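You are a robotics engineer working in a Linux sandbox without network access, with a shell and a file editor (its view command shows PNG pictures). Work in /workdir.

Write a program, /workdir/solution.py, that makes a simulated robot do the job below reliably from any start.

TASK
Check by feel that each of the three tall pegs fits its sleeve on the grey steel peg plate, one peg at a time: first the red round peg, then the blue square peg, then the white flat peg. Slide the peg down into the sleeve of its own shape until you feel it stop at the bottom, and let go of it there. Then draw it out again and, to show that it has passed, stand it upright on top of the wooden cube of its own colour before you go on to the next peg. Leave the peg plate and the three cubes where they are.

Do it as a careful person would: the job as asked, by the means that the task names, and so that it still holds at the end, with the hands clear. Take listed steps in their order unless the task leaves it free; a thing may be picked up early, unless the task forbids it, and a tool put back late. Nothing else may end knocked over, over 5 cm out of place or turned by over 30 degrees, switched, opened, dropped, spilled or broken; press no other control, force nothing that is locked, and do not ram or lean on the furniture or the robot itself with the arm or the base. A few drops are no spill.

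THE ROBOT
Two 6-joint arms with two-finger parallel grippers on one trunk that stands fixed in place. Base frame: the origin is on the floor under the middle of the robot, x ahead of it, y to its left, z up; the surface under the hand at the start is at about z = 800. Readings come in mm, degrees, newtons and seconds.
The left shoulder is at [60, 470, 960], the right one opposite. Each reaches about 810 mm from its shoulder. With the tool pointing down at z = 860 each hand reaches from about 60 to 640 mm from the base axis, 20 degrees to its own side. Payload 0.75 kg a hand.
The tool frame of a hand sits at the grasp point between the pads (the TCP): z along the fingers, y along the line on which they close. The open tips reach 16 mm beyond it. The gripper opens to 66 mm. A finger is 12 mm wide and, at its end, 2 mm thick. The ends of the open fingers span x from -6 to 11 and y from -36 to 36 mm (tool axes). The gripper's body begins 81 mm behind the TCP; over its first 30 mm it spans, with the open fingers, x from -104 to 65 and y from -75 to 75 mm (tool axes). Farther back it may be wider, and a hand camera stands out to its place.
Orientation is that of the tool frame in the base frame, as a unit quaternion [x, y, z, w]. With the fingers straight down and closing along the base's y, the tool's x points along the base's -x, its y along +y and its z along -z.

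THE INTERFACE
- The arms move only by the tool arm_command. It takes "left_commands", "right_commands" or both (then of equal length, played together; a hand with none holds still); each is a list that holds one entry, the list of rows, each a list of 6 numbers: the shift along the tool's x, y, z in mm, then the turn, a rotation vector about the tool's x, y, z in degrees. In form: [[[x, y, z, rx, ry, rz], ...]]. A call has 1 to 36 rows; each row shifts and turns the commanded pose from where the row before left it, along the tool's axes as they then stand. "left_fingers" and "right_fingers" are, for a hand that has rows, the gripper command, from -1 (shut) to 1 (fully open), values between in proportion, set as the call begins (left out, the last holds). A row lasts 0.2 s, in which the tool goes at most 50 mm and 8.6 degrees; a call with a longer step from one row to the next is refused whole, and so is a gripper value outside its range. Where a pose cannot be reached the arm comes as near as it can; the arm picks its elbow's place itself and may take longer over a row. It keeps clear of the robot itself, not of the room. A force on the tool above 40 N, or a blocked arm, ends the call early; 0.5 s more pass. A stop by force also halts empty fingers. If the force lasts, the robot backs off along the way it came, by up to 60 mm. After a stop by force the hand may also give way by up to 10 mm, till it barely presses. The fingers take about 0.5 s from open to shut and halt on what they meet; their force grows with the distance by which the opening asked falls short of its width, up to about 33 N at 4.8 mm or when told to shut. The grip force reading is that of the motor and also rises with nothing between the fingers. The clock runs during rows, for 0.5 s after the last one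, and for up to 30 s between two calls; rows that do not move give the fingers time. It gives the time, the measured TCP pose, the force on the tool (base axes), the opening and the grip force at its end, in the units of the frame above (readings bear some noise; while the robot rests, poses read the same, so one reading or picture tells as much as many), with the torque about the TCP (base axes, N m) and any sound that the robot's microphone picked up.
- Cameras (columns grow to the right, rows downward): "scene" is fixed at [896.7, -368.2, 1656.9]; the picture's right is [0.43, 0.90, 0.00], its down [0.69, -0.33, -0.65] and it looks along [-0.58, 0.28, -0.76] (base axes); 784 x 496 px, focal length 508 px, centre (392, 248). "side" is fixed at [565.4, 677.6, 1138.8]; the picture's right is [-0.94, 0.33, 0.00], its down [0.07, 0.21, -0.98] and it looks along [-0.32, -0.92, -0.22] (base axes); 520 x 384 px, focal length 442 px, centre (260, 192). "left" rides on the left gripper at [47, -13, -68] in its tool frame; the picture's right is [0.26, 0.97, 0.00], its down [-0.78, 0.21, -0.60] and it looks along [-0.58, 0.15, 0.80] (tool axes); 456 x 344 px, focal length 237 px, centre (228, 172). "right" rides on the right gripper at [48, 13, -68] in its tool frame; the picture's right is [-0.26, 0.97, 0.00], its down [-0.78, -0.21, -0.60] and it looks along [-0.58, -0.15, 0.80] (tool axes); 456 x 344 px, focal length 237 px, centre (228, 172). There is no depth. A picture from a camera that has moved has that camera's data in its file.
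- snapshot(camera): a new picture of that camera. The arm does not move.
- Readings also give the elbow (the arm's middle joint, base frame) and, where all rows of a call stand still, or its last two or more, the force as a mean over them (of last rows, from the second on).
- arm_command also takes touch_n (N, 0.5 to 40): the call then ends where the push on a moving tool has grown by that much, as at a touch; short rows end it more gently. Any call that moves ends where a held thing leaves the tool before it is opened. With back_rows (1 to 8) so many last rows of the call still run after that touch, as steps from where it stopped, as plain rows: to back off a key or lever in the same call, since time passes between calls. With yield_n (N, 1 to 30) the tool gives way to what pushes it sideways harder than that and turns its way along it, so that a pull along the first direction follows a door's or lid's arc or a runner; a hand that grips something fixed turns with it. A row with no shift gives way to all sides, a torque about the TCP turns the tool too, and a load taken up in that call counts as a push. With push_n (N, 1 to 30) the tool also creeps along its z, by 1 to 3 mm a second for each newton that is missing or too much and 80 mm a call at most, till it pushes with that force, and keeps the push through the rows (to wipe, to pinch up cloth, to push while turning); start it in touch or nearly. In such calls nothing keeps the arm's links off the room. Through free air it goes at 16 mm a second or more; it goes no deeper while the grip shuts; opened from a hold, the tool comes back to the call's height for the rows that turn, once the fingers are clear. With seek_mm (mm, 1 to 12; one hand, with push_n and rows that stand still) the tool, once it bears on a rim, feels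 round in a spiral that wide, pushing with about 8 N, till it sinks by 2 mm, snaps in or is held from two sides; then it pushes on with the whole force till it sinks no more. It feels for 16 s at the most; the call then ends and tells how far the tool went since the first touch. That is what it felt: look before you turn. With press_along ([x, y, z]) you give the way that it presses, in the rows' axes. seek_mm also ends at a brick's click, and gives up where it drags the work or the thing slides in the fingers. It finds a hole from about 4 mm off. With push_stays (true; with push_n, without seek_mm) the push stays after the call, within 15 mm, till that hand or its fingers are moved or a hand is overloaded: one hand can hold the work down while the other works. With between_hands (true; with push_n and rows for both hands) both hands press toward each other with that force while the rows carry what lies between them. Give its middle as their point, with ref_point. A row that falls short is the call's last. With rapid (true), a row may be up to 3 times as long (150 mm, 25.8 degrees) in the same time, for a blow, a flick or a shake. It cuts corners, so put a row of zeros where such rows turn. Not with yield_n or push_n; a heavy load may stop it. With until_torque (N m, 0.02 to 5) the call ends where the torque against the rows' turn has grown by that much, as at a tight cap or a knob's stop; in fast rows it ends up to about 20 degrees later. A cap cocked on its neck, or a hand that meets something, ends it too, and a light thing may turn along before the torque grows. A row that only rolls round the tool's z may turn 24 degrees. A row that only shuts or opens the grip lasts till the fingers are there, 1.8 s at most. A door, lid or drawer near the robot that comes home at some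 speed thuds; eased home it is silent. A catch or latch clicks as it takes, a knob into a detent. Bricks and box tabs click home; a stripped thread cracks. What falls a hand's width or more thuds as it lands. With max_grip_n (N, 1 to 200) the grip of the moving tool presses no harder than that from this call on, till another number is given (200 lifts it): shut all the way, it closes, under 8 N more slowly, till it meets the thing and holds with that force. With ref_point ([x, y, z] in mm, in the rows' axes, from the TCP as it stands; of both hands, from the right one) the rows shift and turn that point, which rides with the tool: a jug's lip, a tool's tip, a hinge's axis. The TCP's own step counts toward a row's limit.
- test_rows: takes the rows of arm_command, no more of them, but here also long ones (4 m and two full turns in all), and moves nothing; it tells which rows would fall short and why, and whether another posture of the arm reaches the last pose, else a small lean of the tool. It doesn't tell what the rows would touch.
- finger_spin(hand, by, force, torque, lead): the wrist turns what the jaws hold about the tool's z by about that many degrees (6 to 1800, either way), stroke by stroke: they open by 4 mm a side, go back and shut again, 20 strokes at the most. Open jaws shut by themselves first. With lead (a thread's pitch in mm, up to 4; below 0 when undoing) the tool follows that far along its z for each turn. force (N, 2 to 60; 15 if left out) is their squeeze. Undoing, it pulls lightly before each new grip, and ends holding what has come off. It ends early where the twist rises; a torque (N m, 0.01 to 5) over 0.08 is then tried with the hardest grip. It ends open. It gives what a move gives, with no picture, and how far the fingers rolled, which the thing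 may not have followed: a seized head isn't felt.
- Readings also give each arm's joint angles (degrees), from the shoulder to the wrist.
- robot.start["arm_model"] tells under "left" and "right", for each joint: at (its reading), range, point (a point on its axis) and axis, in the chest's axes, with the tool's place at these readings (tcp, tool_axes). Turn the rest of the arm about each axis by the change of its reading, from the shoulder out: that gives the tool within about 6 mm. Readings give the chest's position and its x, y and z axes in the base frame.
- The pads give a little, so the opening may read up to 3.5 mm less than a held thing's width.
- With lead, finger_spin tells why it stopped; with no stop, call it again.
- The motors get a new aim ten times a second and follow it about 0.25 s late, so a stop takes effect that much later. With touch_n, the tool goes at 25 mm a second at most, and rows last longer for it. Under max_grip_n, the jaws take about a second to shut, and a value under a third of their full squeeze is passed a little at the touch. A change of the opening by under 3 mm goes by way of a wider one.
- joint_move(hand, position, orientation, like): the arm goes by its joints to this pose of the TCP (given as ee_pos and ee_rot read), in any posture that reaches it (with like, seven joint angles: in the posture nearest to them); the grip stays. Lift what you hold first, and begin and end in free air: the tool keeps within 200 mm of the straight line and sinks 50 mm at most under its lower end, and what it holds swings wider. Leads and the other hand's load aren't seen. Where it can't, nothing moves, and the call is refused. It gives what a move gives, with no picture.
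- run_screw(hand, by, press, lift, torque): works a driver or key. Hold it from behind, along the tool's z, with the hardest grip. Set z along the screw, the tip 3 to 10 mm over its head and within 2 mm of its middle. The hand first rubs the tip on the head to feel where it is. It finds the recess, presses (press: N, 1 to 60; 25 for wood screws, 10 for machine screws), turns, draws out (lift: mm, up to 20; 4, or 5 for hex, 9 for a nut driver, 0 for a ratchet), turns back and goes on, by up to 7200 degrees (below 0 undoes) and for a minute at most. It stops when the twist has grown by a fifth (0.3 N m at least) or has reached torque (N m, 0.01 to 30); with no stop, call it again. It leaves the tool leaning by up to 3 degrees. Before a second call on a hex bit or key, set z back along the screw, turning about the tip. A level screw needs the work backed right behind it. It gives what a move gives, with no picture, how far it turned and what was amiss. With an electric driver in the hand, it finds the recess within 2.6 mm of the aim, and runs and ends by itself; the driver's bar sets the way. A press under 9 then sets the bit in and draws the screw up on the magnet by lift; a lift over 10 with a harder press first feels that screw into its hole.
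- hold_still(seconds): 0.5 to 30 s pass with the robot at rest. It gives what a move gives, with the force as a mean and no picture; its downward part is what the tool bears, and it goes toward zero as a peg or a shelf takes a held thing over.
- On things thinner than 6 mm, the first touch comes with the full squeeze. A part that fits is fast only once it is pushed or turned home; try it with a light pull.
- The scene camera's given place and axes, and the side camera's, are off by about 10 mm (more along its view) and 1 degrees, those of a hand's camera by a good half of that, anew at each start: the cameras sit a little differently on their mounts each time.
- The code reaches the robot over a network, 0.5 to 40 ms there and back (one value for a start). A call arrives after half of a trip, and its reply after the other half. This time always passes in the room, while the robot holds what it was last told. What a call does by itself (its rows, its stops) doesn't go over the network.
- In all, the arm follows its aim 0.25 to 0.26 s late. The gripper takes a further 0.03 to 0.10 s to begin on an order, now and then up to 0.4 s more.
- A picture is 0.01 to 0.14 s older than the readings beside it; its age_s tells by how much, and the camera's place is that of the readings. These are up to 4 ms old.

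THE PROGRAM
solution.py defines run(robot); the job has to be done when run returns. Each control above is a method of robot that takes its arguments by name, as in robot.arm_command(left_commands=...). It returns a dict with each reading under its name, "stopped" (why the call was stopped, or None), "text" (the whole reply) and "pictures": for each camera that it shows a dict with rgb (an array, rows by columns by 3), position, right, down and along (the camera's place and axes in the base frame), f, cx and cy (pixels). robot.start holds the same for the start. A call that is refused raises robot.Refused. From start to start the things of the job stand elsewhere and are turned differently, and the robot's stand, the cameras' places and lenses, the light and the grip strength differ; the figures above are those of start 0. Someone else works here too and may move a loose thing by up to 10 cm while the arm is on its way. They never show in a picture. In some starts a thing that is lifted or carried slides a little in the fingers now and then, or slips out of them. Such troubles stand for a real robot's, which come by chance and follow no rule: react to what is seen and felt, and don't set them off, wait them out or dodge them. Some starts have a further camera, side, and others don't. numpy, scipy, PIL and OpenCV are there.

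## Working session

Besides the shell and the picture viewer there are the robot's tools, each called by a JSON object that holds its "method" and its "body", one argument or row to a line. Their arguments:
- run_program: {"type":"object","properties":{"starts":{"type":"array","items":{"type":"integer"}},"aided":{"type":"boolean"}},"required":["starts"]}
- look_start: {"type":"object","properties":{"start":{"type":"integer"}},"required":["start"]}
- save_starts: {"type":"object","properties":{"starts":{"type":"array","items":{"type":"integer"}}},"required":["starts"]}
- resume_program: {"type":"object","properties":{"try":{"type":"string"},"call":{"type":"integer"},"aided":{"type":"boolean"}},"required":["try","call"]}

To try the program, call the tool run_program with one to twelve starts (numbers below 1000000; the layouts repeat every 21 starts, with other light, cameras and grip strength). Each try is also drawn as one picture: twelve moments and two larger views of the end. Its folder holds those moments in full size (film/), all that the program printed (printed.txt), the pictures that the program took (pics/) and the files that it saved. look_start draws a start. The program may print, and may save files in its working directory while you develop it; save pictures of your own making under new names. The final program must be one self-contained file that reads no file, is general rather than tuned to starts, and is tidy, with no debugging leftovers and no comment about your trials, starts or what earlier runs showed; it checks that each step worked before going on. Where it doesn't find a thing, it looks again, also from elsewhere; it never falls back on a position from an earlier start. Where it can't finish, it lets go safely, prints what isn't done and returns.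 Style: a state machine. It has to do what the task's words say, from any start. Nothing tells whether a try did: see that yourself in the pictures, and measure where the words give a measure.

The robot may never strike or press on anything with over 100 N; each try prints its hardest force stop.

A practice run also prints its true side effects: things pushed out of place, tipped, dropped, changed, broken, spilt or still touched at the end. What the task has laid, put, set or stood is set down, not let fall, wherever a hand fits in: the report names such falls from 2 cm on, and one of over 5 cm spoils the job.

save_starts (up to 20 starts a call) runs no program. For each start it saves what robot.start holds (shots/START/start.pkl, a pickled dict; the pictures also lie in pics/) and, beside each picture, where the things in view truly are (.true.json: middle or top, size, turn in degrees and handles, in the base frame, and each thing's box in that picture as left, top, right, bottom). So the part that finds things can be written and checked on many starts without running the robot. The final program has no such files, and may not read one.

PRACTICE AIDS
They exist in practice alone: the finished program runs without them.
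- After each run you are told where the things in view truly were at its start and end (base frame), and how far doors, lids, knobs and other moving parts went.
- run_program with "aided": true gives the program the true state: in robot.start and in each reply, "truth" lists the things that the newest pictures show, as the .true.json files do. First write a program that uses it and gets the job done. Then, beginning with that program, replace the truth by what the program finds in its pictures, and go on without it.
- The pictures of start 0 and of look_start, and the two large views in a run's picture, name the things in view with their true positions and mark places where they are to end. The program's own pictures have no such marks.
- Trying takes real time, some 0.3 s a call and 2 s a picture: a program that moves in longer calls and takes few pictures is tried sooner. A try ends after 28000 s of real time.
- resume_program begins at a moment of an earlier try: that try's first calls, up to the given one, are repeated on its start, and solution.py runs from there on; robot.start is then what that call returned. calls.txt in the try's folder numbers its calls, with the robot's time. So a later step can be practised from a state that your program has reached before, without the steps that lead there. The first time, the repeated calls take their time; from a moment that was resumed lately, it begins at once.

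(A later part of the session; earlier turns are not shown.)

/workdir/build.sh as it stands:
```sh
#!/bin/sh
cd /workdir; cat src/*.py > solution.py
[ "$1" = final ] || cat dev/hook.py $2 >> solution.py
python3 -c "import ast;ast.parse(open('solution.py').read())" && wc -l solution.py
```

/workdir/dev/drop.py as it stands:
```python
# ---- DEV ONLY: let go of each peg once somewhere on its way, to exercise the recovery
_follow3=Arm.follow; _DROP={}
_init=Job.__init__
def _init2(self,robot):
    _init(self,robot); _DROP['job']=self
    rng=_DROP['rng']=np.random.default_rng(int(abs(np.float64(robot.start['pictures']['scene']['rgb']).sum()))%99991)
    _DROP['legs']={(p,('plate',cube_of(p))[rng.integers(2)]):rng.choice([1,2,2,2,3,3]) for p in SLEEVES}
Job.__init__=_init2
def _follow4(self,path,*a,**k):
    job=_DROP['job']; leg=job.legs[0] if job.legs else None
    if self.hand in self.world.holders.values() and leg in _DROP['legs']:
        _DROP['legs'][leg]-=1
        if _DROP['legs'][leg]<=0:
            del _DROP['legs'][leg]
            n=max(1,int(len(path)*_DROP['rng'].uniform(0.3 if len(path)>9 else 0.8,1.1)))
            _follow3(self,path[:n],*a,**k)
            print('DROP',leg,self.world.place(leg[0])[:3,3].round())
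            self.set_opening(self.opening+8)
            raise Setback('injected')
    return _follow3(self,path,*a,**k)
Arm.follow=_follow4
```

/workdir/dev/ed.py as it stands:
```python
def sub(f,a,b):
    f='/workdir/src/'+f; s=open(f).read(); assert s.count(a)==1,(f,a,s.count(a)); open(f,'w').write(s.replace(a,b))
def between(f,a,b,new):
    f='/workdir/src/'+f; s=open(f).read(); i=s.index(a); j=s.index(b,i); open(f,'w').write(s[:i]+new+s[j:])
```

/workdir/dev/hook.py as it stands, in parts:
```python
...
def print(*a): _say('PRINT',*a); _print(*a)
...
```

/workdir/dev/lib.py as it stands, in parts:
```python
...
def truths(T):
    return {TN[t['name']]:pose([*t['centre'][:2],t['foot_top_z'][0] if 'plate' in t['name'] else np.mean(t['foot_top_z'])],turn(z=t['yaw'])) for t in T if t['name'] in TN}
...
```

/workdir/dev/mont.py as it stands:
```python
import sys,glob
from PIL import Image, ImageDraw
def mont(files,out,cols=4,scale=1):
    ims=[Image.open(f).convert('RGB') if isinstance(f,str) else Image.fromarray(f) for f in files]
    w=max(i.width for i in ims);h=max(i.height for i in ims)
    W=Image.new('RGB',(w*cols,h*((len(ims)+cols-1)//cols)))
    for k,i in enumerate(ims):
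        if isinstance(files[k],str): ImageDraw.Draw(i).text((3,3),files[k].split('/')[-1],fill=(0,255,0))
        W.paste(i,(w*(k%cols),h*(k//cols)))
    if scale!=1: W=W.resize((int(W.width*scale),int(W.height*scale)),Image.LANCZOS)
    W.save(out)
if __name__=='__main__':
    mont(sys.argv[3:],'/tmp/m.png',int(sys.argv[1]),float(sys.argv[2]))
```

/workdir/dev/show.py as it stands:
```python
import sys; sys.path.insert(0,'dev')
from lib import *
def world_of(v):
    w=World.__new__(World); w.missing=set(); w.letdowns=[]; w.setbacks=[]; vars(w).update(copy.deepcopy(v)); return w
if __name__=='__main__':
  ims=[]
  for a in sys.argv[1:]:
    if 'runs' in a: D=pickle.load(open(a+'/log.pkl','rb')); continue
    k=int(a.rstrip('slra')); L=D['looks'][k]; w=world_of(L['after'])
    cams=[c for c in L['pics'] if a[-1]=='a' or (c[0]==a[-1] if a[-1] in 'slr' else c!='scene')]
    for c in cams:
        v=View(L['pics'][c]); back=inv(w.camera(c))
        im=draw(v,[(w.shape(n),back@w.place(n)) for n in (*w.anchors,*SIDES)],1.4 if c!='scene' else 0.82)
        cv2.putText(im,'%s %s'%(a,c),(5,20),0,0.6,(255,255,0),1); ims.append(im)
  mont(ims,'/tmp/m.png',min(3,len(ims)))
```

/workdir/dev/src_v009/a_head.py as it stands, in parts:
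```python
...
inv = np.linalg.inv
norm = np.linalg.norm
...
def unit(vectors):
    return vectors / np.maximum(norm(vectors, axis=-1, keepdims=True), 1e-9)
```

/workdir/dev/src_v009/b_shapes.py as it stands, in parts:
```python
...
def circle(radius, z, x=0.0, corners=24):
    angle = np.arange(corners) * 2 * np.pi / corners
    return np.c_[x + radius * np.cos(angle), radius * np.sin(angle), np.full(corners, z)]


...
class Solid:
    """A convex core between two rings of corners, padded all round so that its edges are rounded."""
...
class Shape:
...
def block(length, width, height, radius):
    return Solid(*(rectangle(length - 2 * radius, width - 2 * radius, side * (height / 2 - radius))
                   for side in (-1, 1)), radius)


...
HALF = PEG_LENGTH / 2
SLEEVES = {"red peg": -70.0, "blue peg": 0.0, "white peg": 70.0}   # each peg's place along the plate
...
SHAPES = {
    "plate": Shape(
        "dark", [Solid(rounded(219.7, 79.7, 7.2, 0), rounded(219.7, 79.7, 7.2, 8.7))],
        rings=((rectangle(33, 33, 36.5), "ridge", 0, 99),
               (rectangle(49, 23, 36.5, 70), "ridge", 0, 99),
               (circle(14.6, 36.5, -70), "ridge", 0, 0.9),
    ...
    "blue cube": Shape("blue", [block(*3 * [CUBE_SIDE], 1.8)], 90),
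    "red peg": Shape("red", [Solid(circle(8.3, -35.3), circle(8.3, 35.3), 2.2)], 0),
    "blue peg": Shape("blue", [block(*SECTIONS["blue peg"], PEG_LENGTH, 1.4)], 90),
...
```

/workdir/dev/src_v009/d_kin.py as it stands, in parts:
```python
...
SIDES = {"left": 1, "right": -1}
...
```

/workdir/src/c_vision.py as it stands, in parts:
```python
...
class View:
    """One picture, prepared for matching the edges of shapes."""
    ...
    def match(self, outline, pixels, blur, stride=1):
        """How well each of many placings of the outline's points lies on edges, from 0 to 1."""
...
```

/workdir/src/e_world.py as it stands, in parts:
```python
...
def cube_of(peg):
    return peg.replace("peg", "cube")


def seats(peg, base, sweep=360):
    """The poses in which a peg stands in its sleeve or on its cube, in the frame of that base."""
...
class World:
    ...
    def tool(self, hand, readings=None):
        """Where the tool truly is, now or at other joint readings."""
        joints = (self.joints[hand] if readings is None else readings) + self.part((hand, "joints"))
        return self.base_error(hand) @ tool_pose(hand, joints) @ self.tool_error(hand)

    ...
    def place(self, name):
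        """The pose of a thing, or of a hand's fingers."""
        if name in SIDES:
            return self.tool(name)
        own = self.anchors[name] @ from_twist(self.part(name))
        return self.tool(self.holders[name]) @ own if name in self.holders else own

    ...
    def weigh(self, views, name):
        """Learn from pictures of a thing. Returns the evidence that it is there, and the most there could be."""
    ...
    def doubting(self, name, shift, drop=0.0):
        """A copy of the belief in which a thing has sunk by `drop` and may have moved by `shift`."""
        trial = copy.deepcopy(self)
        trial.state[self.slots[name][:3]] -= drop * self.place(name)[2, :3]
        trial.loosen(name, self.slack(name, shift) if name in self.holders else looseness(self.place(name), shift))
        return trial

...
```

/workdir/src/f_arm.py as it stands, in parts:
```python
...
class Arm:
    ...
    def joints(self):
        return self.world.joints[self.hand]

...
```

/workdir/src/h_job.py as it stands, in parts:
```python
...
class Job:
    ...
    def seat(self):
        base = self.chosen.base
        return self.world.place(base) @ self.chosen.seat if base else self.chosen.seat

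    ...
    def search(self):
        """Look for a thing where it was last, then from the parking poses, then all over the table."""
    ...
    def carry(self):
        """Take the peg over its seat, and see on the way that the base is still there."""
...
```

View /tmp/m1.png

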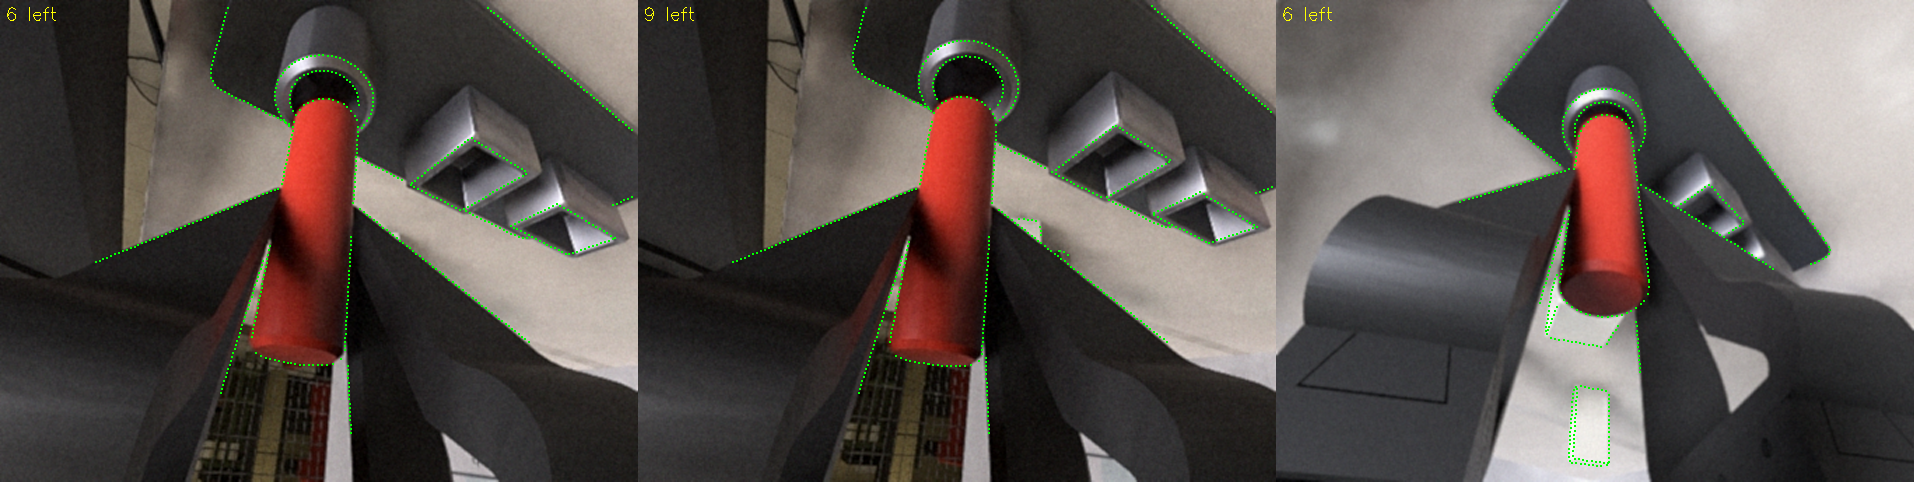

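View /tmp/m.png

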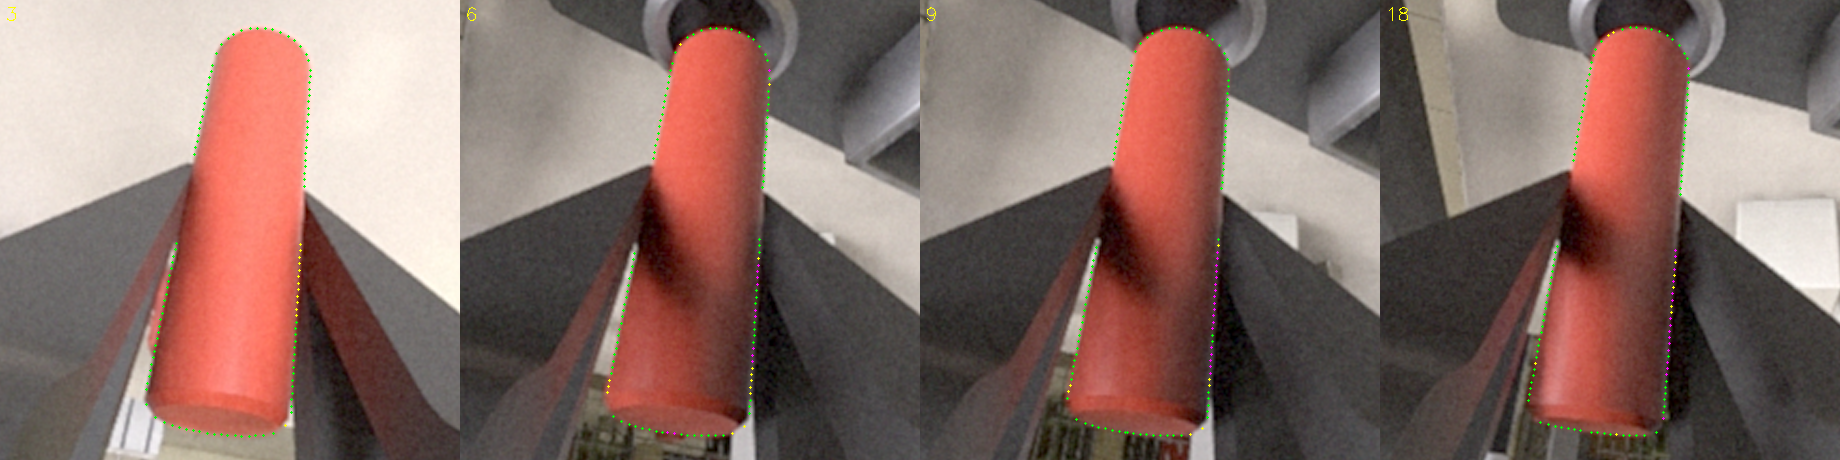

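```bash
cd /workdir && export OMP_NUM_THREADS=1 && cat dev/lib.py && cat > dev/rim.py <<'E'
import sys,re; sys.path.insert(0,'dev')
from show import *
np.set_printoptions(precision=1,suppress=True,linewidth=200)
R=[]
for r in sys.argv[1:]:
    D=pickle.load(open(r+'/log.pkl','rb')); T=open(r+'/trace.txt').read().split('== ')
    for i,t in enumerate(T):
        m=re.match(r"LOWER call (\d+) cpu \d+ \[\('(\w+ peg)', '([\w ]+)'\)",t)
        if not m: continue
        c0=int(m[1]); peg=m[2]; base=m[3]; c1=int(re.search(r'call (\d+)',T[i+1])[1]); miss='PRINT' in t
        k=max(k for k,L in enumerate(D['looks']) if L['call']<=c0); L=D['looks'][k]; w=world_of(L['after'])
        P=truths(L['truth'].values())
        if peg not in P or base not in P or peg not in w.holders: continue
        h=w.holders[peg]; seat=w.place(base)@seats(peg,base)[0]
        if norm((seat-w.place(peg))[:2,3])>20: continue
        e=(w.place(peg)[:3,3]-P[peg][:3,3])-(seat[:3,3]-(P[base]@seats(peg,base)[0])[:3,3])
        y=unit(w.tool(h)[:3,1]*(1,1,0)); A=np.array([np.cross(y,[0,0,1]),y*SIDES[h],[0,0,1]])
        feet=[]
        for M in D['moves']:
            if c0<M['call']<=c1 and M['k'].get('free') is False:
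                w.joints[h]=M['q']; feet.append(carry(w.place(peg),(0,0,-HALF))-carry(seat,(0,0,-HALF)))
        feet=np.array(feet); z=feet[-1,2]
        f=next(f for f in feet if f[2]<z+0.8) if miss or base!='plate' else feet[np.argmin(abs(feet[:,2]-25-e[2]))]
        zt=next(f for f in feet if f[2]<z+0.8)[2]-25*miss
        G=inv(w.place(peg))@w.tool(h)
        R.append(dict(run=r,k=k,peg=peg,base=base,miss=miss,e=A@e,f=A@f,zt=zt,tilt=np.degrees(np.arctan2(-G[2,0],-G[2,2])),hand=h))
pickle.dump(R,open('/tmp/rim.pkl','wb'))
for peg in SLEEVES:
    for b in ('plate',cube_of(peg)):
        S=[x for x in R if x['peg']==peg and x['base']==b]; E=np.array([x['e'] for x in S]); F=np.array([x['f'] for x in S]); Z=np.array([x['zt']-x['e'][2] for x in S])
        print(peg,b,len(S),'miss',sum(x['miss'] for x in S),'sight',E.mean(0),E.std(0),'motion',F.mean(0)[:2],F.std(0)[:2],'touch-ez %.1f %.1f'%(Z.mean(),Z.std()),'corr uz %.2f'%np.corrcoef(E[:,0],E[:,2])[0,1])
for x in R:
    if x['miss']: print(x['run'][5:],x['k'],x['peg'],'tilt %.0f'%x['tilt'],'e',x['e'],'f',x['f'],'true',(x['f']-x['e'])[:2])
E
python3 dev/rim.py runs/009* runs/010* runs/013*
```

```text
import glob,pickle,json,sys,time
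for _f in sorted(glob.glob('/workdir/src/*.py')): exec(compile(open(_f).read(),_f,'exec'))
from mont import mont
np.set_printoptions(precision=2, suppress=True, linewidth=200)
def campose(p):
    R=np.c_[p['right'],p['down'],p['along']]; u,_,v=np.linalg.svd(R); return pose(p['position'],u@v)
def toolpose(d,h): return pose(d[h+'_ee_pos'],Rotation.from_quat(d[h+'_ee_rot']).as_matrix())
TN={'peg plate':'plate','red round peg':'red peg','blue square peg':'blue peg','white flat peg':'white peg','red wooden block':'red cube','blue wooden block':'blue cube','white wooden block':'white cube'}
def truths(T):
    return {TN[t['name']]:pose([*t['centre'][:2],t['foot_top_z'][0] if 'plate' in t['name'] else np.mean(t['foot_top_z'])],turn(z=t['yaw'])) for t in T if t['name'] in TN}
def shot(s):
    return pickle.load(open(f'/workdir/shots/{s}/start.pkl','rb')),truths(json.load(open(f'/workdir/shots/{s}/pics/000_scene.true.json'))['things'])
def draw(view,items,scale=2,img=None,col=(0,255,0)):
    if img is None: img=cv2.resize(view.rgb,None,fx=scale,fy=scale,interpolation=cv2.INTER_CUBIC).clip(0,255).astype(np.uint8)
    for i,(sh,M) in enumerate(items):
        o=Outline(view,sh,M,items[:i]+items[i+1:])
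        for u in (o.pixels+.5)*scale-.5: 
            u=np.rint(u).astype(int); img[u[1]:u[1]+1+(scale>1),u[0]:u[0]+1+(scale>1)]=col
    return img
red peg plate 48 miss 12 sight [-0.8  0.1  0.7] [0.5 0.4 0.9] motion [-0.2 -0. ] [0.7 0.6] touch-ez 0.8 0.7 corr uz -0.68
red peg red cube 36 miss 0 sight [-0.5  0.   0.7] [0.7 0.4 0.6] motion [ 0.3 -0.4] [0.9 0.6] touch-ez -0.1 0.3 corr uz -0.47
blue peg plate 44 miss 8 sight [-0.1  0.6  0.3] [0.9 0.8 0.6] motion [0. 0.] [0.6 0.8] touch-ez 0.8 0.7 corr uz -0.22
blue peg blue cube 36 miss 0 sight [-0.5 -0.1  0.4] [0.8 0.5 0.5] motion [ 0.5 -0.1] [1.  0.6] touch-ez 0.0 0.4 corr uz -0.36
white peg plate 38 miss 2 sight [ 0.4  0.4 -0. ] [0.9 0.8 1.2] motion [0.1 0.2] [0.8 0.6] touch-ez 0.4 4.1 corr uz 0.02
white peg white cube 36 miss 0 sight [0.  0.1 0.3] [0.8 0.6 0.8] motion [ 0.4 -0.1] [0.8 0.8] touch-ez 0.1 0.3 corr uz -0.68
009_start12 5 red peg tilt 7 e [-0.9 -0.2 -0.2] f [ 0.4 -1.5 24.9] true [ 1.3 -1.3]
009_start14 17 blue peg tilt 8 e [ 0.1 -0.2 -0.4] f [ 0.3  1.2 24.8] true [0.2 1.3]
009_start14 32 white peg tilt 36 e [0.4 0.8 5.8] f [1.3 0.6 6.6] true [ 1.  -0.2]
009_start9 5 red peg tilt 7 e [-0.6 -0.2  0.2] f [-0.1 -1.5 25. ] true [ 0.5 -1.3]
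010_start26 41 white peg tilt 30 e [-0.5 -0.1  0.2] f [ 1.2  1.7 24.8] true [1.7 1.7]
010_start28 6 red peg tilt 15 e [-1.2 -0.1  1.4] f [ 1.2  0.4 25.8] true [2.4 0.4]
010_start30 20 blue peg tilt 7 e [-0.9  0.4  1.2] f [ 0.1  1.5 25.9] true [1.  1.1]
010_start32 20 blue peg tilt 15 e [-0.7  1.6  0.8] f [ 1.2  1.4 26. ] true [ 2.  -0.2]
010_start32 23 blue peg tilt 15 e [-0.7  1.6  0.4] f [-0.   0.3 26.2] true [ 0.7 -1.3]
010_start32 26 blue peg tilt 14 e [-0.8  2.   0.9] f [-0.6 -1.5 26.2] true [ 0.2 -3.5]
013_start44 6 red peg tilt 8 e [-0.8  1.   1.5] f [ 1.9 -0.  26.2] true [ 2.7 -1. ]
013_start44 9 red peg tilt 8 e [-0.7  0.8  1.4] f [ 0.5  0.3 26.2] true [ 1.2 -0.4]
013_start49 6 red peg tilt 16 e [-0.2 -0.2  1.1] f [ 0.2  0.1 25.8] true [0.4 0.3]
013_start53 6 red peg tilt 8 e [-0.7  0.3  1.3] f [ 0.5 -0.2 25.1] true [ 1.2 -0.5]
013_start53 9 red peg tilt 5 e [-1.4  0.1  0.7] f [-1.7  0.4 25.9] true [-0.3  0.3]
013_start53 26 blue peg tilt 14 e [-1.3  1.2  0.5] f [ 1.3 -0.7 26.1] true [ 2.7 -1.9]
013_start53 29 blue peg tilt 14 e [-0.4  2.4  0.6] f [-0.9 -0.7 22.9] true [-0.6 -3. ]
013_start53 32 blue peg tilt 14 e [-1.1  1.6  0.9] f [-0.7 -0.3 25.2] true [ 0.4 -1.9]
013_start55 6 red peg tilt 24 e [-1.8  0.1  2.5] f [-0.3 -0.6 27.1] true [ 1.5 -0.7]
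013_start55 9 red peg tilt 26 e [-1.2  0.   2.3] f [-0.4  0.7 27.1] true [0.7 0.7]
013_start55 12 red peg tilt 27 e [-1.6  0.1  2.1] f [ 1.6  0.5 27. ] true [3.2 0.4]
013_start55 15 red peg tilt 28 e [-1.2 -0.1  1.6] f [-0.1 -0.7 26.7] true [ 1.1 -0.6]
```

```bash
cd /workdir && cat dev/replay.py; python3 - <<'E'
import json
print(json.dumps(json.load(open('shots/0/pics/000_scene.true.json'))['things'][:4]))
E
```

```text
import sys; sys.path.insert(0,'dev')
from show import *
np.set_printoptions(precision=1)
def replay(r,verbose=False,upto=999):
    D=pickle.load(open(r+'/log.pkl','rb')); start=D['log'][0][2]; w=World(start); out=[]
    for h in SIDES: w.weigh({h:View(start['pictures'][h])},h)
    looks={L['call']:(k,L) for k,L in enumerate(D['looks'])}
    for c,(n,kw,rep) in enumerate(D['log']):
        if n=='arm_command':
            h='left' if 'left_commands' in kw else 'right'; f=kw.get(h+'_fingers')
            nxt=next((L for L in D['looks'] if L['call']>c),None)
            if f is not None and f>-1 and h in w.holders.values():
                peg=next(iter(w.holders))
                if nxt and peg in nxt['before']['anchors']: w.detach(peg,nxt['before']['anchors'][peg][2,3])
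                else: w.forget(peg)
            w.take_readings(rep)
            if f==-1 and nxt and nxt['before']['holders'] and next(iter(nxt['before']['holders'])) in w.anchors: w.attach(next(iter(nxt['before']['holders'])),h)
        if c in looks:
            k,L=looks[c]; t=time.time()
            if k>upto: break
            views={cam:View(p) for cam,p in L['pics'].items()}; L['before']=copy.deepcopy(vars(w))
            res={n:w.review(views,n) for n in SHAPES if n in L['wanted'] or n in w.anchors}
            L['after']=copy.deepcopy(vars(w)); P=truths(L['truth'].values())
            errs={n:w.place(n)[:3,3]-P[n][:3,3] for n in P if n in w.anchors}
            mean=np.median(list(errs.values()),0); missed=[n for n in L['wanted'] if res[n] in (False,None) or getattr(res[n],'name','SEEN')!='SEEN']
            odd={n:e-mean for n,e in errs.items() if norm(e-mean)>6}
            if verbose or missed or odd or k in (0,2,6,len(looks)-1): print(r[5:],k,'%.0fs'%(time.time()-t),'mean',mean,'MISSED %s'%missed if missed else '',' '.join('%s %s'%x for x in odd.items()),flush=True)
            out.append(dict(run=r,k=k,after=L['after'],truth=L['truth'],wanted=L['wanted']))
    import os; o='/tmp/'+r; os.makedirs(o,exist_ok=True); pickle.dump(dict(looks=D['looks']),open(o+'/log.pkl','wb')); pickle.dump(out,open(o+'/est.pkl','wb'))
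if __name__=='__main__':
    from multiprocessing import Pool
    cv2.setNumThreads(1)
    Pool(2).map(replay,sys.argv[1:],1)
[{"name": "red round peg", "centre": [247.0, 30.0, 837.0], "size": [21.0, 21.0, 75.0], "yaw": -25.0, "tilt": 0, "foot_top_z": [800.0, 875.0], "box": [426, 216, 437, 246]}, {"name": "round sleeve", "top": [312.0, -150.0, 813.0], "size": [24.0, 24.0], "yaw": 0.0}, {"name": "red wooden block", "centre": [612.0, 39.0, 822.0], "size": [45.0, 45.0, 45.0], "yaw": 73.0, "tilt": 0, "foot_top_z": [800.0, 845.0], "box": [516, 351, 553, 388]}, {"name": "blue square peg", "centre": [319.0, -439.0, 837.0], "size": [25.0, 25.0, 75.0], "yaw": 165.0, "tilt": 0, "foot_top_z": [800.0, 875.0], "box": [213, 321, 237, 356]}]
```

```bash
cd /workdir && export OMP_NUM_THREADS=1 && cat > dev/t_size.py <<'E'
import sys,re; sys.path.insert(0,'dev')
from show import *
np.set_printoptions(precision=2,suppress=True,linewidth=200)
R=pickle.load(open('/tmp/rim.pkl','rb')); out=collections.defaultdict(list)
def shapes(d,dl=0):
    SHAPES['red peg']=Shape("red", [Solid(circle(8.3+d/2, -35.3-dl/2), circle(8.3+d/2, 35.3+dl/2), 2.2)], 0)
    SHAPES['blue peg']=Shape("blue", [block(25+d,25+d, 75+dl, 1.4)], 90)
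    SHAPES['white peg']=Shape("any", [block(41+d,15+d, 75+dl, 1.2)], 180)
for r,g in itertools.groupby(R,lambda x:x['run']):
    D=pickle.load(open(r+'/log.pkl','rb')); done=set()
    for x in g:
        peg,base=x['peg'],x['base']
        if (peg,base) in done: continue
        done.add((peg,base))
        L=D['looks'][x['k']]; P=truths(L['truth'].values()); h=x['hand']; v={h:View(L['pics'][h])}
        for d in ((0,0),(0.2,0),(0.4,0),(0.2,0.5)):
            shapes(*d); w=world_of(L['after']).doubting(peg,2); ev,most=w.weigh(v,peg); w.weigh(v,peg); seat=w.place(base)@seats(peg,base)[0]
            e=(w.place(peg)[:3,3]-P[peg][:3,3])-(seat[:3,3]-(P[base]@seats(peg,base)[0])[:3,3])
            y=unit(w.tool(h)[:3,1]*(1,1,0)); A=np.array([np.cross(y,[0,0,1]),y*SIDES[h],[0,0,1]])
            out[peg,base=='plate',d].append([*A@e,ev/most])
for k in sorted(out): print(k,len(out[k]),np.mean(out[k],0),np.std(out[k],0))
E
python3 dev/t_size.py
```

```text
('blue peg', False, (0, 0)) 36 [-0.51 -0.11  0.48  0.92] [0.78 0.51 0.48 0.06]
('blue peg', False, (0.2, 0)) 36 [-0.14 -0.05  0.38  0.92] [0.81 0.54 0.49 0.06]
('blue peg', False, (0.2, 0.5)) 36 [-0.04 -0.04  0.16  0.92] [0.79 0.54 0.5  0.06]
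('blue peg', False, (0.4, 0)) 36 [ 0.18 -0.01  0.25  0.91] [0.78 0.51 0.5  0.06]
('blue peg', True, (0, 0)) 36 [-0.07  0.35  0.24  0.9 ] [0.96 0.7  0.71 0.1 ]
('blue peg', True, (0.2, 0)) 36 [0.25 0.41 0.04 0.9 ] [0.98 0.71 0.67 0.09]
('blue peg', True, (0.2, 0.5)) 36 [ 0.31  0.42 -0.14  0.9 ] [0.96 0.71 0.51 0.09]
('blue peg', True, (0.4, 0)) 36 [ 0.57  0.47 -0.15  0.89] [0.99 0.71 0.65 0.1 ]
('red peg', False, (0, 0)) 36 [-0.58 -0.    0.71  0.9 ] [0.7  0.43 0.68 0.06]
('red peg', False, (0.2, 0)) 36 [-0.25  0.06  0.56  0.9 ] [0.71 0.42 0.63 0.05]
('red peg', False, (0.2, 0.5)) 36 [-0.12  0.07  0.34  0.9 ] [0.73 0.43 0.64 0.05]
('red peg', False, (0.4, 0)) 36 [0.1  0.12 0.39 0.89] [0.73 0.43 0.64 0.06]
('red peg', True, (0, 0)) 36 [-0.82  0.01  0.58  0.86] [0.5  0.36 0.74 0.08]
('red peg', True, (0.2, 0)) 36 [-0.47  0.08  0.31  0.86] [0.5  0.36 0.75 0.08]
('red peg', True, (0.2, 0.5)) 36 [-0.41  0.09  0.09  0.86] [0.5  0.37 0.75 0.09]
('red peg', True, (0.4, 0)) 36 [-0.11  0.15  0.04  0.87] [0.49 0.36 0.78 0.08]
('white peg', False, (0, 0)) 36 [0.03 0.12 0.26 0.85] [0.9  0.57 0.83 0.22]
('white peg', False, (0.2, 0)) 36 [0.36 0.16 0.16 0.82] [0.85 0.55 0.8  0.23]
('white peg', False, (0.2, 0.5)) 36 [ 0.49  0.18 -0.05  0.83] [0.91 0.57 0.84 0.23]
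('white peg', False, (0.4, 0)) 36 [0.69 0.19 0.03 0.8 ] [1.1  0.54 0.99 0.22]
('white peg', True, (0, 0)) 36 [ 0.44  0.4  -0.02  0.88] [0.97 0.86 1.2  0.11]
('white peg', True, (0.2, 0)) 36 [ 0.7   0.45 -0.33  0.89] [0.95 0.85 0.66 0.11]
('white peg', True, (0.2, 0.5)) 36 [ 0.81  0.46 -0.45  0.88] [0.93 0.84 1.22 0.12]
('white peg', True, (0.4, 0)) 36 [ 0.98  0.49 -0.39  0.87] [0.95 0.85 1.3  0.11]
```

```bash
cd /workdir && export OMP_NUM_THREADS=1 && PYTHONPATH=dev python3 - <<'E'
from ed import *
sub('b_shapes.py','circle(8.3, -35.3), circle(8.3, 35.3)','circle(8.5, -35.3), circle(8.5, 35.3)')
E
rm -rf dev/src_v013; cp -r src dev/src_v013; ./build.sh dev dev/drop.py; df -h . | tail -1
```

```text
1697 solution.py
/dev/vda        252G  8.9G   73G  11% /
```

{"method": "run_program", "body": {
  "starts": [35,39,56,57,58,59,60,61],
  "aided": true
}}

```text
start 35: the program ran to its end; ended at 645 s after 362 calls; force stops 0; side effects: none; picture: runs/014_start35/film.png
truly, at the start (base frame, mm): red round peg middle [323.0, 224.0, 837.0], turned -53.0 degrees; round sleeve top [260.0, 153.0, 813.0], turned 0.0 degrees; red wooden block middle [581.0, 351.0, 822.0], turned -49.0 degrees; blue square peg middle [222.0, -46.0, 837.0], turned -146.0 degrees; square sleeve top [330.0, 153.0, 813.0], turned 0.0 degrees; blue wooden block middle [561.0, 65.0, 822.0], turned 42.0 degrees; white flat peg middle [419.0, -137.0, 837.0], turned 27.0 degrees; flat sleeve top [400.0, 153.0, 813.0], turned 0.0 degrees; white wooden block middle [385.0, 53.0, 822.0], turned 55.0 degrees; peg plate middle [330.0, 153.0, 819.0], turned 0.0 degrees; yellow cylinder middle [770.0, 603.0, 896.0], turned -90.0 degrees
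truly, at the end (base frame, mm): red round peg middle [581.0, 350.0, 882.0], turned 32.0 degrees; round sleeve top [260.0, 153.0, 813.0], turned 0.0 degrees; red wooden block middle [581.0, 351.0, 822.0], turned -49.0 degrees; blue square peg middle [559.0, 64.0, 882.0], turned -32.0 degrees; square sleeve top [330.0, 153.0, 813.0], turned 0.0 degrees; blue wooden block middle [561.0, 65.0, 822.0], turned 42.0 degrees; white flat peg middle [386.0, 53.0, 882.0], turned 100.0 degrees; flat sleeve top [400.0, 153.0, 813.0], turned 0.0 degrees; white wooden block middle [385.0, 53.0, 822.0], turned 55.0 degrees; peg plate middle [330.0, 153.0, 819.0], turned 0.0 degrees; upper clamp knob middle [289.0, -695.0, 1109.0], turned to 0.0 degrees (shut 0.0, open 180.0)
truly, parts that move: upper clamp knob turns from 0 (shut) to 180 (open) degrees: 0 at the start, 0 to 0 on the way, 0 at the end
DROP ('red peg', 'plate') [254. 158. 902.]
align: Setback('injected')
The red peg went down to the bottom of its sleeve.
The red peg stands on the red cube.
The blue peg went down to the bottom of its sleeve.
DROP ('blue peg', 'blue cube') [356. 131. 932.]
carry: Setback('injected')
The blue peg stands on the blue cube.
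The white peg went down to the bottom of its sleeve.
DROP ('white peg', 'white cube') [376.  55. 931.]
carry: Setback('injected')
The white peg stands on the white cube.

start 39: the program ran to its end; ended at 594 s after 351 calls; force stops 0; side effects: none; picture: runs/014_start39/film.png
truly, at the start (base frame, mm): red round peg middle [328.0, 423.0, 837.0], turned -39.0 degrees; round sleeve top [260.0, 143.0, 813.0], turned 0.0 degrees; red wooden block middle [478.0, 243.0, 822.0], turned 158.0 degrees; blue square peg middle [327.0, -60.0, 837.0], turned -12.0 degrees; square sleeve top [330.0, 143.0, 813.0], turned 0.0 degrees; blue wooden block middle [555.0, 204.0, 822.0], turned 44.0 degrees; white flat peg middle [362.0, 50.0, 837.0], turned -129.0 degrees; flat sleeve top [400.0, 143.0, 813.0], turned 0.0 degrees; white wooden block middle [520.0, 52.0, 822.0], turned -104.0 degrees; peg plate middle [330.0, 143.0, 819.0], turned 0.0 degrees
truly, at the end (base frame, mm): red round peg middle [478.0, 243.0, 882.0], turned -45.0 degrees; round sleeve top [260.0, 143.0, 813.0], turned 0.0 degrees; red wooden block middle [478.0, 243.0, 822.0], turned 158.0 degrees; blue square peg middle [555.0, 204.0, 882.0], turned -31.0 degrees; square sleeve top [330.0, 143.0, 813.0], turned 0.0 degrees; blue wooden block middle [555.0, 204.0, 822.0], turned 44.0 degrees; white flat peg middle [519.0, 53.0, 882.0], turned -44.0 degrees; flat sleeve top [400.0, 143.0, 813.0], turned 0.0 degrees; white wooden block middle [520.0, 52.0, 822.0], turned -104.0 degrees; upper clamp knob middle [289.0, -645.0, 1109.0], turned to 0.0 degrees (shut 0.0, open 180.0); peg plate middle [330.0, 143.0, 819.0], turned 0.0 degrees
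truly, parts that move: upper clamp knob turns from 0 (shut) to 180 (open) degrees: 0 at the start, 0 to 0 on the way, 0 at the end
DROP ('red peg', 'plate') [260. 145. 900.]
align: Setback('injected')
The red peg went down to the bottom of its sleeve.
The red peg stands on the red cube.
The blue peg went down to the bottom of its sleeve.
DROP ('blue peg', 'blue cube') [557. 202. 906.]
align: Setback('injected')
The blue peg stands on the blue cube.
DROP ('white peg', 'plate') [320. 100. 935.]
carry: Setback('injected')
The white peg went down to the bottom of its sleeve.
The white peg stands on the white cube.

start 56: the program ran to its end; ended at 598 s after 359 calls; force stops 0; side effects: none; picture: runs/014_start56/film.png
truly, at the start (base frame, mm): red round peg middle [323.0, 224.0, 837.0], turned -53.0 degrees; round sleeve top [260.0, 153.0, 813.0], turned 0.0 degrees; red wooden block middle [581.0, 351.0, 822.0], turned -49.0 degrees; blue square peg middle [222.0, -46.0, 837.0], turned -146.0 degrees; square sleeve top [330.0, 153.0, 813.0], turned 0.0 degrees; blue wooden block middle [561.0, 65.0, 822.0], turned 42.0 degrees; white flat peg middle [419.0, -137.0, 837.0], turned 27.0 degrees; flat sleeve top [400.0, 153.0, 813.0], turned 0.0 degrees; white wooden block middle [385.0, 53.0, 822.0], turned 55.0 degrees; peg plate middle [330.0, 153.0, 819.0], turned 0.0 degrees
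truly, at the end (base frame, mm): red round peg middle [579.0, 351.0, 882.0], turned -94.0 degrees; round sleeve top [260.0, 153.0, 813.0], turned 0.0 degrees; red wooden block middle [581.0, 351.0, 822.0], turned -49.0 degrees; blue square peg middle [561.0, 64.0, 882.0], turned 177.0 degrees; square sleeve top [330.0, 153.0, 813.0], turned 0.0 degrees; blue wooden block middle [561.0, 65.0, 822.0], turned 42.0 degrees; white flat peg middle [384.0, 53.0, 882.0], turned 130.0 degrees; flat sleeve top [400.0, 153.0, 813.0], turned 0.0 degrees; white wooden block middle [385.0, 53.0, 822.0], turned 55.0 degrees; peg plate middle [330.0, 153.0, 819.0], turned 0.0 degrees
DROP ('red peg', 'plate') [263. 169. 933.]
carry: Setback('injected')
The red peg went down to the bottom of its sleeve.
The red peg stands on the red cube.
The blue peg went down to the bottom of its sleeve.
DROP ('blue peg', 'blue cube') [550.  67. 929.]
carry: Setback('injected')
The blue peg stands on the blue cube.
The white peg went down to the bottom of its sleeve.
DROP ('white peg', 'white cube') [389. 140. 929.]
carry: Setback('injected')
The white peg stands on the white cube.

start 57: the program ran to its end; ended at 675 s after 388 calls; force stops 0; side effects: none; picture: runs/014_start57/film.png
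truly, at the start (base frame, mm): red round peg middle [369.0, 272.0, 837.0], turned -96.0 degrees; round sleeve top [260.0, 116.0, 813.0], turned 0.0 degrees; red wooden block middle [467.0, 261.0, 822.0], turned 169.0 degrees; blue square peg middle [244.0, -139.0, 837.0], turned 165.0 degrees; square sleeve top [330.0, 116.0, 813.0], turned 0.0 degrees; blue wooden block middle [519.0, 154.0, 822.0], turned -100.0 degrees; white flat peg middle [441.0, -139.0, 837.0], turned 143.0 degrees; flat sleeve top [400.0, 116.0, 813.0], turned 0.0 degrees; white wooden block middle [583.0, -39.0, 822.0], turned 40.0 degrees; peg plate middle [330.0, 116.0, 819.0], turned 0.0 degrees; yellow cylinder middle [770.0, 566.0, 896.0], turned -90.0 degrees
truly, at the end (base frame, mm): red round peg middle [466.0, 260.0, 882.0], turned 63.0 degrees; round sleeve top [259.0, 116.0, 813.0], turned -1.0 degrees; red wooden block middle [467.0, 261.0, 822.0], turned 169.0 degrees; blue square peg middle [518.0, 155.0, 882.0], turned -129.0 degrees; square sleeve top [329.0, 115.0, 813.0], turned -1.0 degrees; blue wooden block middle [519.0, 154.0, 822.0], turned -99.0 degrees; white flat peg middle [584.0, -37.0, 882.0], turned -79.0 degrees; flat sleeve top [399.0, 114.0, 813.0], turned -1.0 degrees; white wooden block middle [583.0, -39.0, 822.0], turned 40.0 degrees; peg plate middle [329.0, 115.0, 819.0], turned -1.0 degrees; upper clamp knob middle [289.0, -745.0, 1109.0], turned to 0.0 degrees (shut 0.0, open 180.0)
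truly, parts that move: upper clamp knob turns from 0 (shut) to 180 (open) degrees: 0 at the start, 0 to 0 on the way, 0 at the end
The red peg went down to the bottom of its sleeve.
DROP ('red peg', 'red cube') [471. 257. 903.]
align: Setback('injected')
The red peg stands on the red cube.
The blue peg stopped 26 mm above its seat.
The blue peg stopped 25 mm above its seat.
The blue peg went down to the bottom of its sleeve.
DROP ('blue peg', 'blue cube') [330. 116. 885.]
lift: Setback('injected')
The blue peg stands on the blue cube.
DROP ('white peg', 'plate') [301.  15. 911.]
carry: Setback('injected')
The white peg went down to the bottom of its sleeve.
The white peg stands on the white cube.

start 58: the program ran to its end; ended at 560 s after 320 calls; force stops 0; side effects: none; picture: runs/014_start58/film.png
truly, at the start (base frame, mm): red round peg middle [340.0, 205.0, 837.0], turned 87.0 degrees; round sleeve top [260.0, 2.0, 813.0], turned 0.0 degrees; red wooden block middle [401.0, 157.0, 822.0], turned 33.0 degrees; blue square peg middle [314.0, -119.0, 837.0], turned 40.0 degrees; square sleeve top [330.0, 2.0, 813.0], turned 0.0 degrees; blue wooden block middle [381.0, 85.0, 822.0], turned -3.0 degrees; white flat peg middle [424.0, -112.0, 837.0], turned -139.0 degrees; flat sleeve top [400.0, 2.0, 813.0], turned 0.0 degrees; white wooden block middle [537.0, -138.0, 822.0], turned 29.0 degrees; peg plate middle [330.0, 2.0, 819.0], turned 0.0 degrees
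truly, at the end (base frame, mm): red round peg middle [402.0, 156.0, 882.0], turned 121.0 degrees; round sleeve top [260.0, 2.0, 813.0], turned 0.0 degrees; red wooden block middle [401.0, 157.0, 822.0], turned 33.0 degrees; blue square peg middle [383.0, 84.0, 882.0], turned 101.0 degrees; square sleeve top [330.0, 2.0, 813.0], turned 0.0 degrees; blue wooden block middle [381.0, 85.0, 822.0], turned -3.0 degrees; white flat peg middle [538.0, -139.0, 882.0], turned 119.0 degrees; flat sleeve top [400.0, 2.0, 813.0], turned 0.0 degrees; white wooden block middle [537.0, -138.0, 822.0], turned 29.0 degrees; upper clamp knob middle [289.0, -695.0, 1109.0], turned to 0.0 degrees (shut 0.0, open 180.0); peg plate middle [330.0, 2.0, 819.0], turned 0.0 degrees
truly, parts that move: upper clamp knob turns from 0 (shut) to 180 (open) degrees: 0 at the start, 0 to 0 on the way, 0 at the end
DROP ('red peg', 'plate') [257.  -0. 897.]
align: Setback('injected')
The red peg went down to the bottom of its sleeve.
The red peg stands on the red cube.
The blue peg went down to the bottom of its sleeve.
DROP ('blue peg', 'blue cube') [381.  83. 909.]
align: Setback('injected')
The blue peg stands on the blue cube.
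DROP ('white peg', 'plate') [402.   2. 922.]
carry: Setback('injected')
The white peg went down to the bottom of its sleeve.
The white peg stands on the white cube.

start 59: the program ran to its end; ended at 686 s after 389 calls; force stops 0; side effects: none; picture: runs/014_start59/film.png
truly, at the start (base frame, mm): red round peg middle [294.0, 236.0, 837.0], turned 155.0 degrees; round sleeve top [260.0, 112.0, 813.0], turned 0.0 degrees; red wooden block middle [580.0, 329.0, 822.0], turned 76.0 degrees; blue square peg middle [229.0, -107.0, 837.0], turned 11.0 degrees; square sleeve top [330.0, 112.0, 813.0], turned 0.0 degrees; blue wooden block middle [532.0, 176.0, 822.0], turned -160.0 degrees; white flat peg middle [352.0, -181.0, 837.0], turned 176.0 degrees; flat sleeve top [400.0, 112.0, 813.0], turned 0.0 degrees; white wooden block middle [399.0, -13.0, 822.0], turned -59.0 degrees; peg plate middle [330.0, 112.0, 819.0], turned 0.0 degrees
truly, at the end (base frame, mm): red round peg middle [580.0, 330.0, 882.0], turned 88.0 degrees; round sleeve top [260.0, 112.0, 813.0], turned 0.0 degrees; red wooden block middle [580.0, 329.0, 822.0], turned 76.0 degrees; blue square peg middle [530.0, 177.0, 882.0], turned 155.0 degrees; square sleeve top [330.0, 112.0, 813.0], turned 0.0 degrees; blue wooden block middle [532.0, 176.0, 822.0], turned -160.0 degrees; white flat peg middle [401.0, -10.0, 882.0], turned -149.0 degrees; flat sleeve top [400.0, 112.0, 813.0], turned 0.0 degrees; white wooden block middle [399.0, -13.0, 822.0], turned -59.0 degrees; peg plate middle [330.0, 112.0, 819.0], turned 0.0 degrees; upper clamp knob middle [289.0, -695.0, 1109.0], turned to 0.0 degrees (shut 0.0, open 180.0)
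truly, parts that move: upper clamp knob turns from 0 (shut) to 180 (open) degrees: 0 at the start, 0 to 0 on the way, 0 at the end
DROP ('red peg', 'plate') [260. 112. 916.]
carry: Setback('injected')
The red peg went down to the bottom of its sleeve.
The red peg stands on the red cube.
DROP ('blue peg', 'plate') [269. -21. 930.]
carry: Setback('injected')
The blue peg went down to the bottom of its sleeve.
The blue peg stands on the blue cube.
The white peg went down to the bottom of its sleeve.
DROP ('white peg', 'white cube') [383.  51. 930.]
carry: Setback('injected')
The white peg stands on the white cube.

start 60: the program ran to its end; ended at 617 s after 356 calls; force stops 0; side effects: none; picture: runs/014_start60/film.png
truly, at the start (base frame, mm): red round peg middle [328.0, 423.0, 837.0], turned -39.0 degrees; round sleeve top [260.0, 143.0, 813.0], turned 0.0 degrees; red wooden block middle [478.0, 243.0, 822.0], turned 158.0 degrees; blue square peg middle [327.0, -60.0, 837.0], turned -12.0 degrees; square sleeve top [330.0, 143.0, 813.0], turned 0.0 degrees; blue wooden block middle [555.0, 204.0, 822.0], turned 44.0 degrees; white flat peg middle [362.0, 50.0, 837.0], turned -129.0 degrees; flat sleeve top [400.0, 143.0, 813.0], turned 0.0 degrees; white wooden block middle [520.0, 52.0, 822.0], turned -104.0 degrees; peg plate middle [330.0, 143.0, 819.0], turned 0.0 degrees
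truly, at the end (base frame, mm): red round peg middle [477.0, 242.0, 882.0], turned 59.0 degrees; round sleeve top [260.0, 143.0, 813.0], turned 0.0 degrees; red wooden block middle [478.0, 243.0, 822.0], turned 159.0 degrees; blue square peg middle [554.0, 205.0, 882.0], turned 15.0 degrees; square sleeve top [330.0, 143.0, 813.0], turned 0.0 degrees; blue wooden block middle [555.0, 204.0, 822.0], turned 44.0 degrees; white flat peg middle [520.0, 53.0, 882.0], turned -45.0 degrees; flat sleeve top [400.0, 143.0, 813.0], turned 0.0 degrees; white wooden block middle [520.0, 52.0, 822.0], turned -104.0 degrees; upper clamp knob middle [289.0, -645.0, 1109.0], turned to 0.0 degrees (shut 0.0, open 180.0); peg plate middle [330.0, 143.0, 819.0], turned 0.0 degrees
truly, parts that move: upper clamp knob turns from 0 (shut) to 180 (open) degrees: 0 at the start, 0 to 0 on the way, 0 at the end
DROP ('red peg', 'plate') [266. 145. 896.]
align: Setback('injected')
The red peg went down to the bottom of its sleeve.
The red peg stands on the red cube.
DROP ('blue peg', 'plate') [331. -62. 876.]
lift: Setback('injected')
The blue peg went down to the bottom of its sleeve.
The blue peg stands on the blue cube.
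DROP ('white peg', 'plate') [332.  70. 933.]
carry: Setback('injected')
The white peg went down to the bottom of its sleeve.
The white peg stands on the white cube.

start 61: the program ran to its end; ended at 758 s after 444 calls; force stops 0; side effects: none; picture: runs/014_start61/film.png
truly, at the start (base frame, mm): red round peg middle [330.0, 305.0, 837.0], turned 118.0 degrees; round sleeve top [357.0, 100.0, 813.0], turned 0.0 degrees; red wooden block middle [631.0, 201.0, 822.0], turned 178.0 degrees; blue square peg middle [350.0, -54.0, 837.0], turned -52.0 degrees; square sleeve top [427.0, 100.0, 813.0], turned 0.0 degrees; blue wooden block middle [649.0, 97.0, 822.0], turned 85.0 degrees; white flat peg middle [504.0, -171.0, 837.0], turned 37.0 degrees; flat sleeve top [497.0, 100.0, 813.0], turned 0.0 degrees; white wooden block middle [540.0, -12.0, 822.0], turned 134.0 degrees; peg plate middle [427.0, 100.0, 819.0], turned 0.0 degrees
truly, at the end (base frame, mm): red round peg middle [631.0, 202.0, 882.0], turned 49.0 degrees; round sleeve top [357.0, 100.0, 813.0], turned 0.0 degrees; red wooden block middle [631.0, 201.0, 822.0], turned 178.0 degrees; blue square peg middle [649.0, 97.0, 882.0], turned 174.0 degrees; square sleeve top [427.0, 100.0, 813.0], turned 0.0 degrees; blue wooden block middle [649.0, 97.0, 822.0], turned 85.0 degrees; white flat peg middle [541.0, -12.0, 882.0], turned 120.0 degrees; flat sleeve top [497.0, 100.0, 813.0], turned 0.0 degrees; white wooden block middle [540.0, -12.0, 822.0], turned 134.0 degrees; upper clamp knob middle [339.0, -645.0, 1109.0], turned to 0.0 degrees (shut 0.0, open 180.0); peg plate middle [427.0, 100.0, 819.0], turned 0.0 degrees
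truly, parts that move: upper clamp knob turns from 0 (shut) to 180 (open) degrees: 0 at the start, 0 to 0 on the way, 0 at the end
DROP ('red peg', 'plate') [357.  99. 894.]
align: Setback('injected')
The red peg went down to the bottom of its sleeve.
The red peg stands on the red cube.
DROP ('blue peg', 'plate') [345.  48. 933.]
carry: Setback('injected')
The blue peg stopped 25 mm above its seat.
The blue peg went down to the bottom of its sleeve.
lift: Setback('stopped in row 11 (left hand): the held thing left the tool; the commanded pose is now the measured one')
The blue peg stands on the blue cube.
DROP ('white peg', 'plate') [ 499. -176.  877.]
lift: Setback('injected')
The white peg went down to the bottom of its sleeve.
The white peg stands on the white cube.
```

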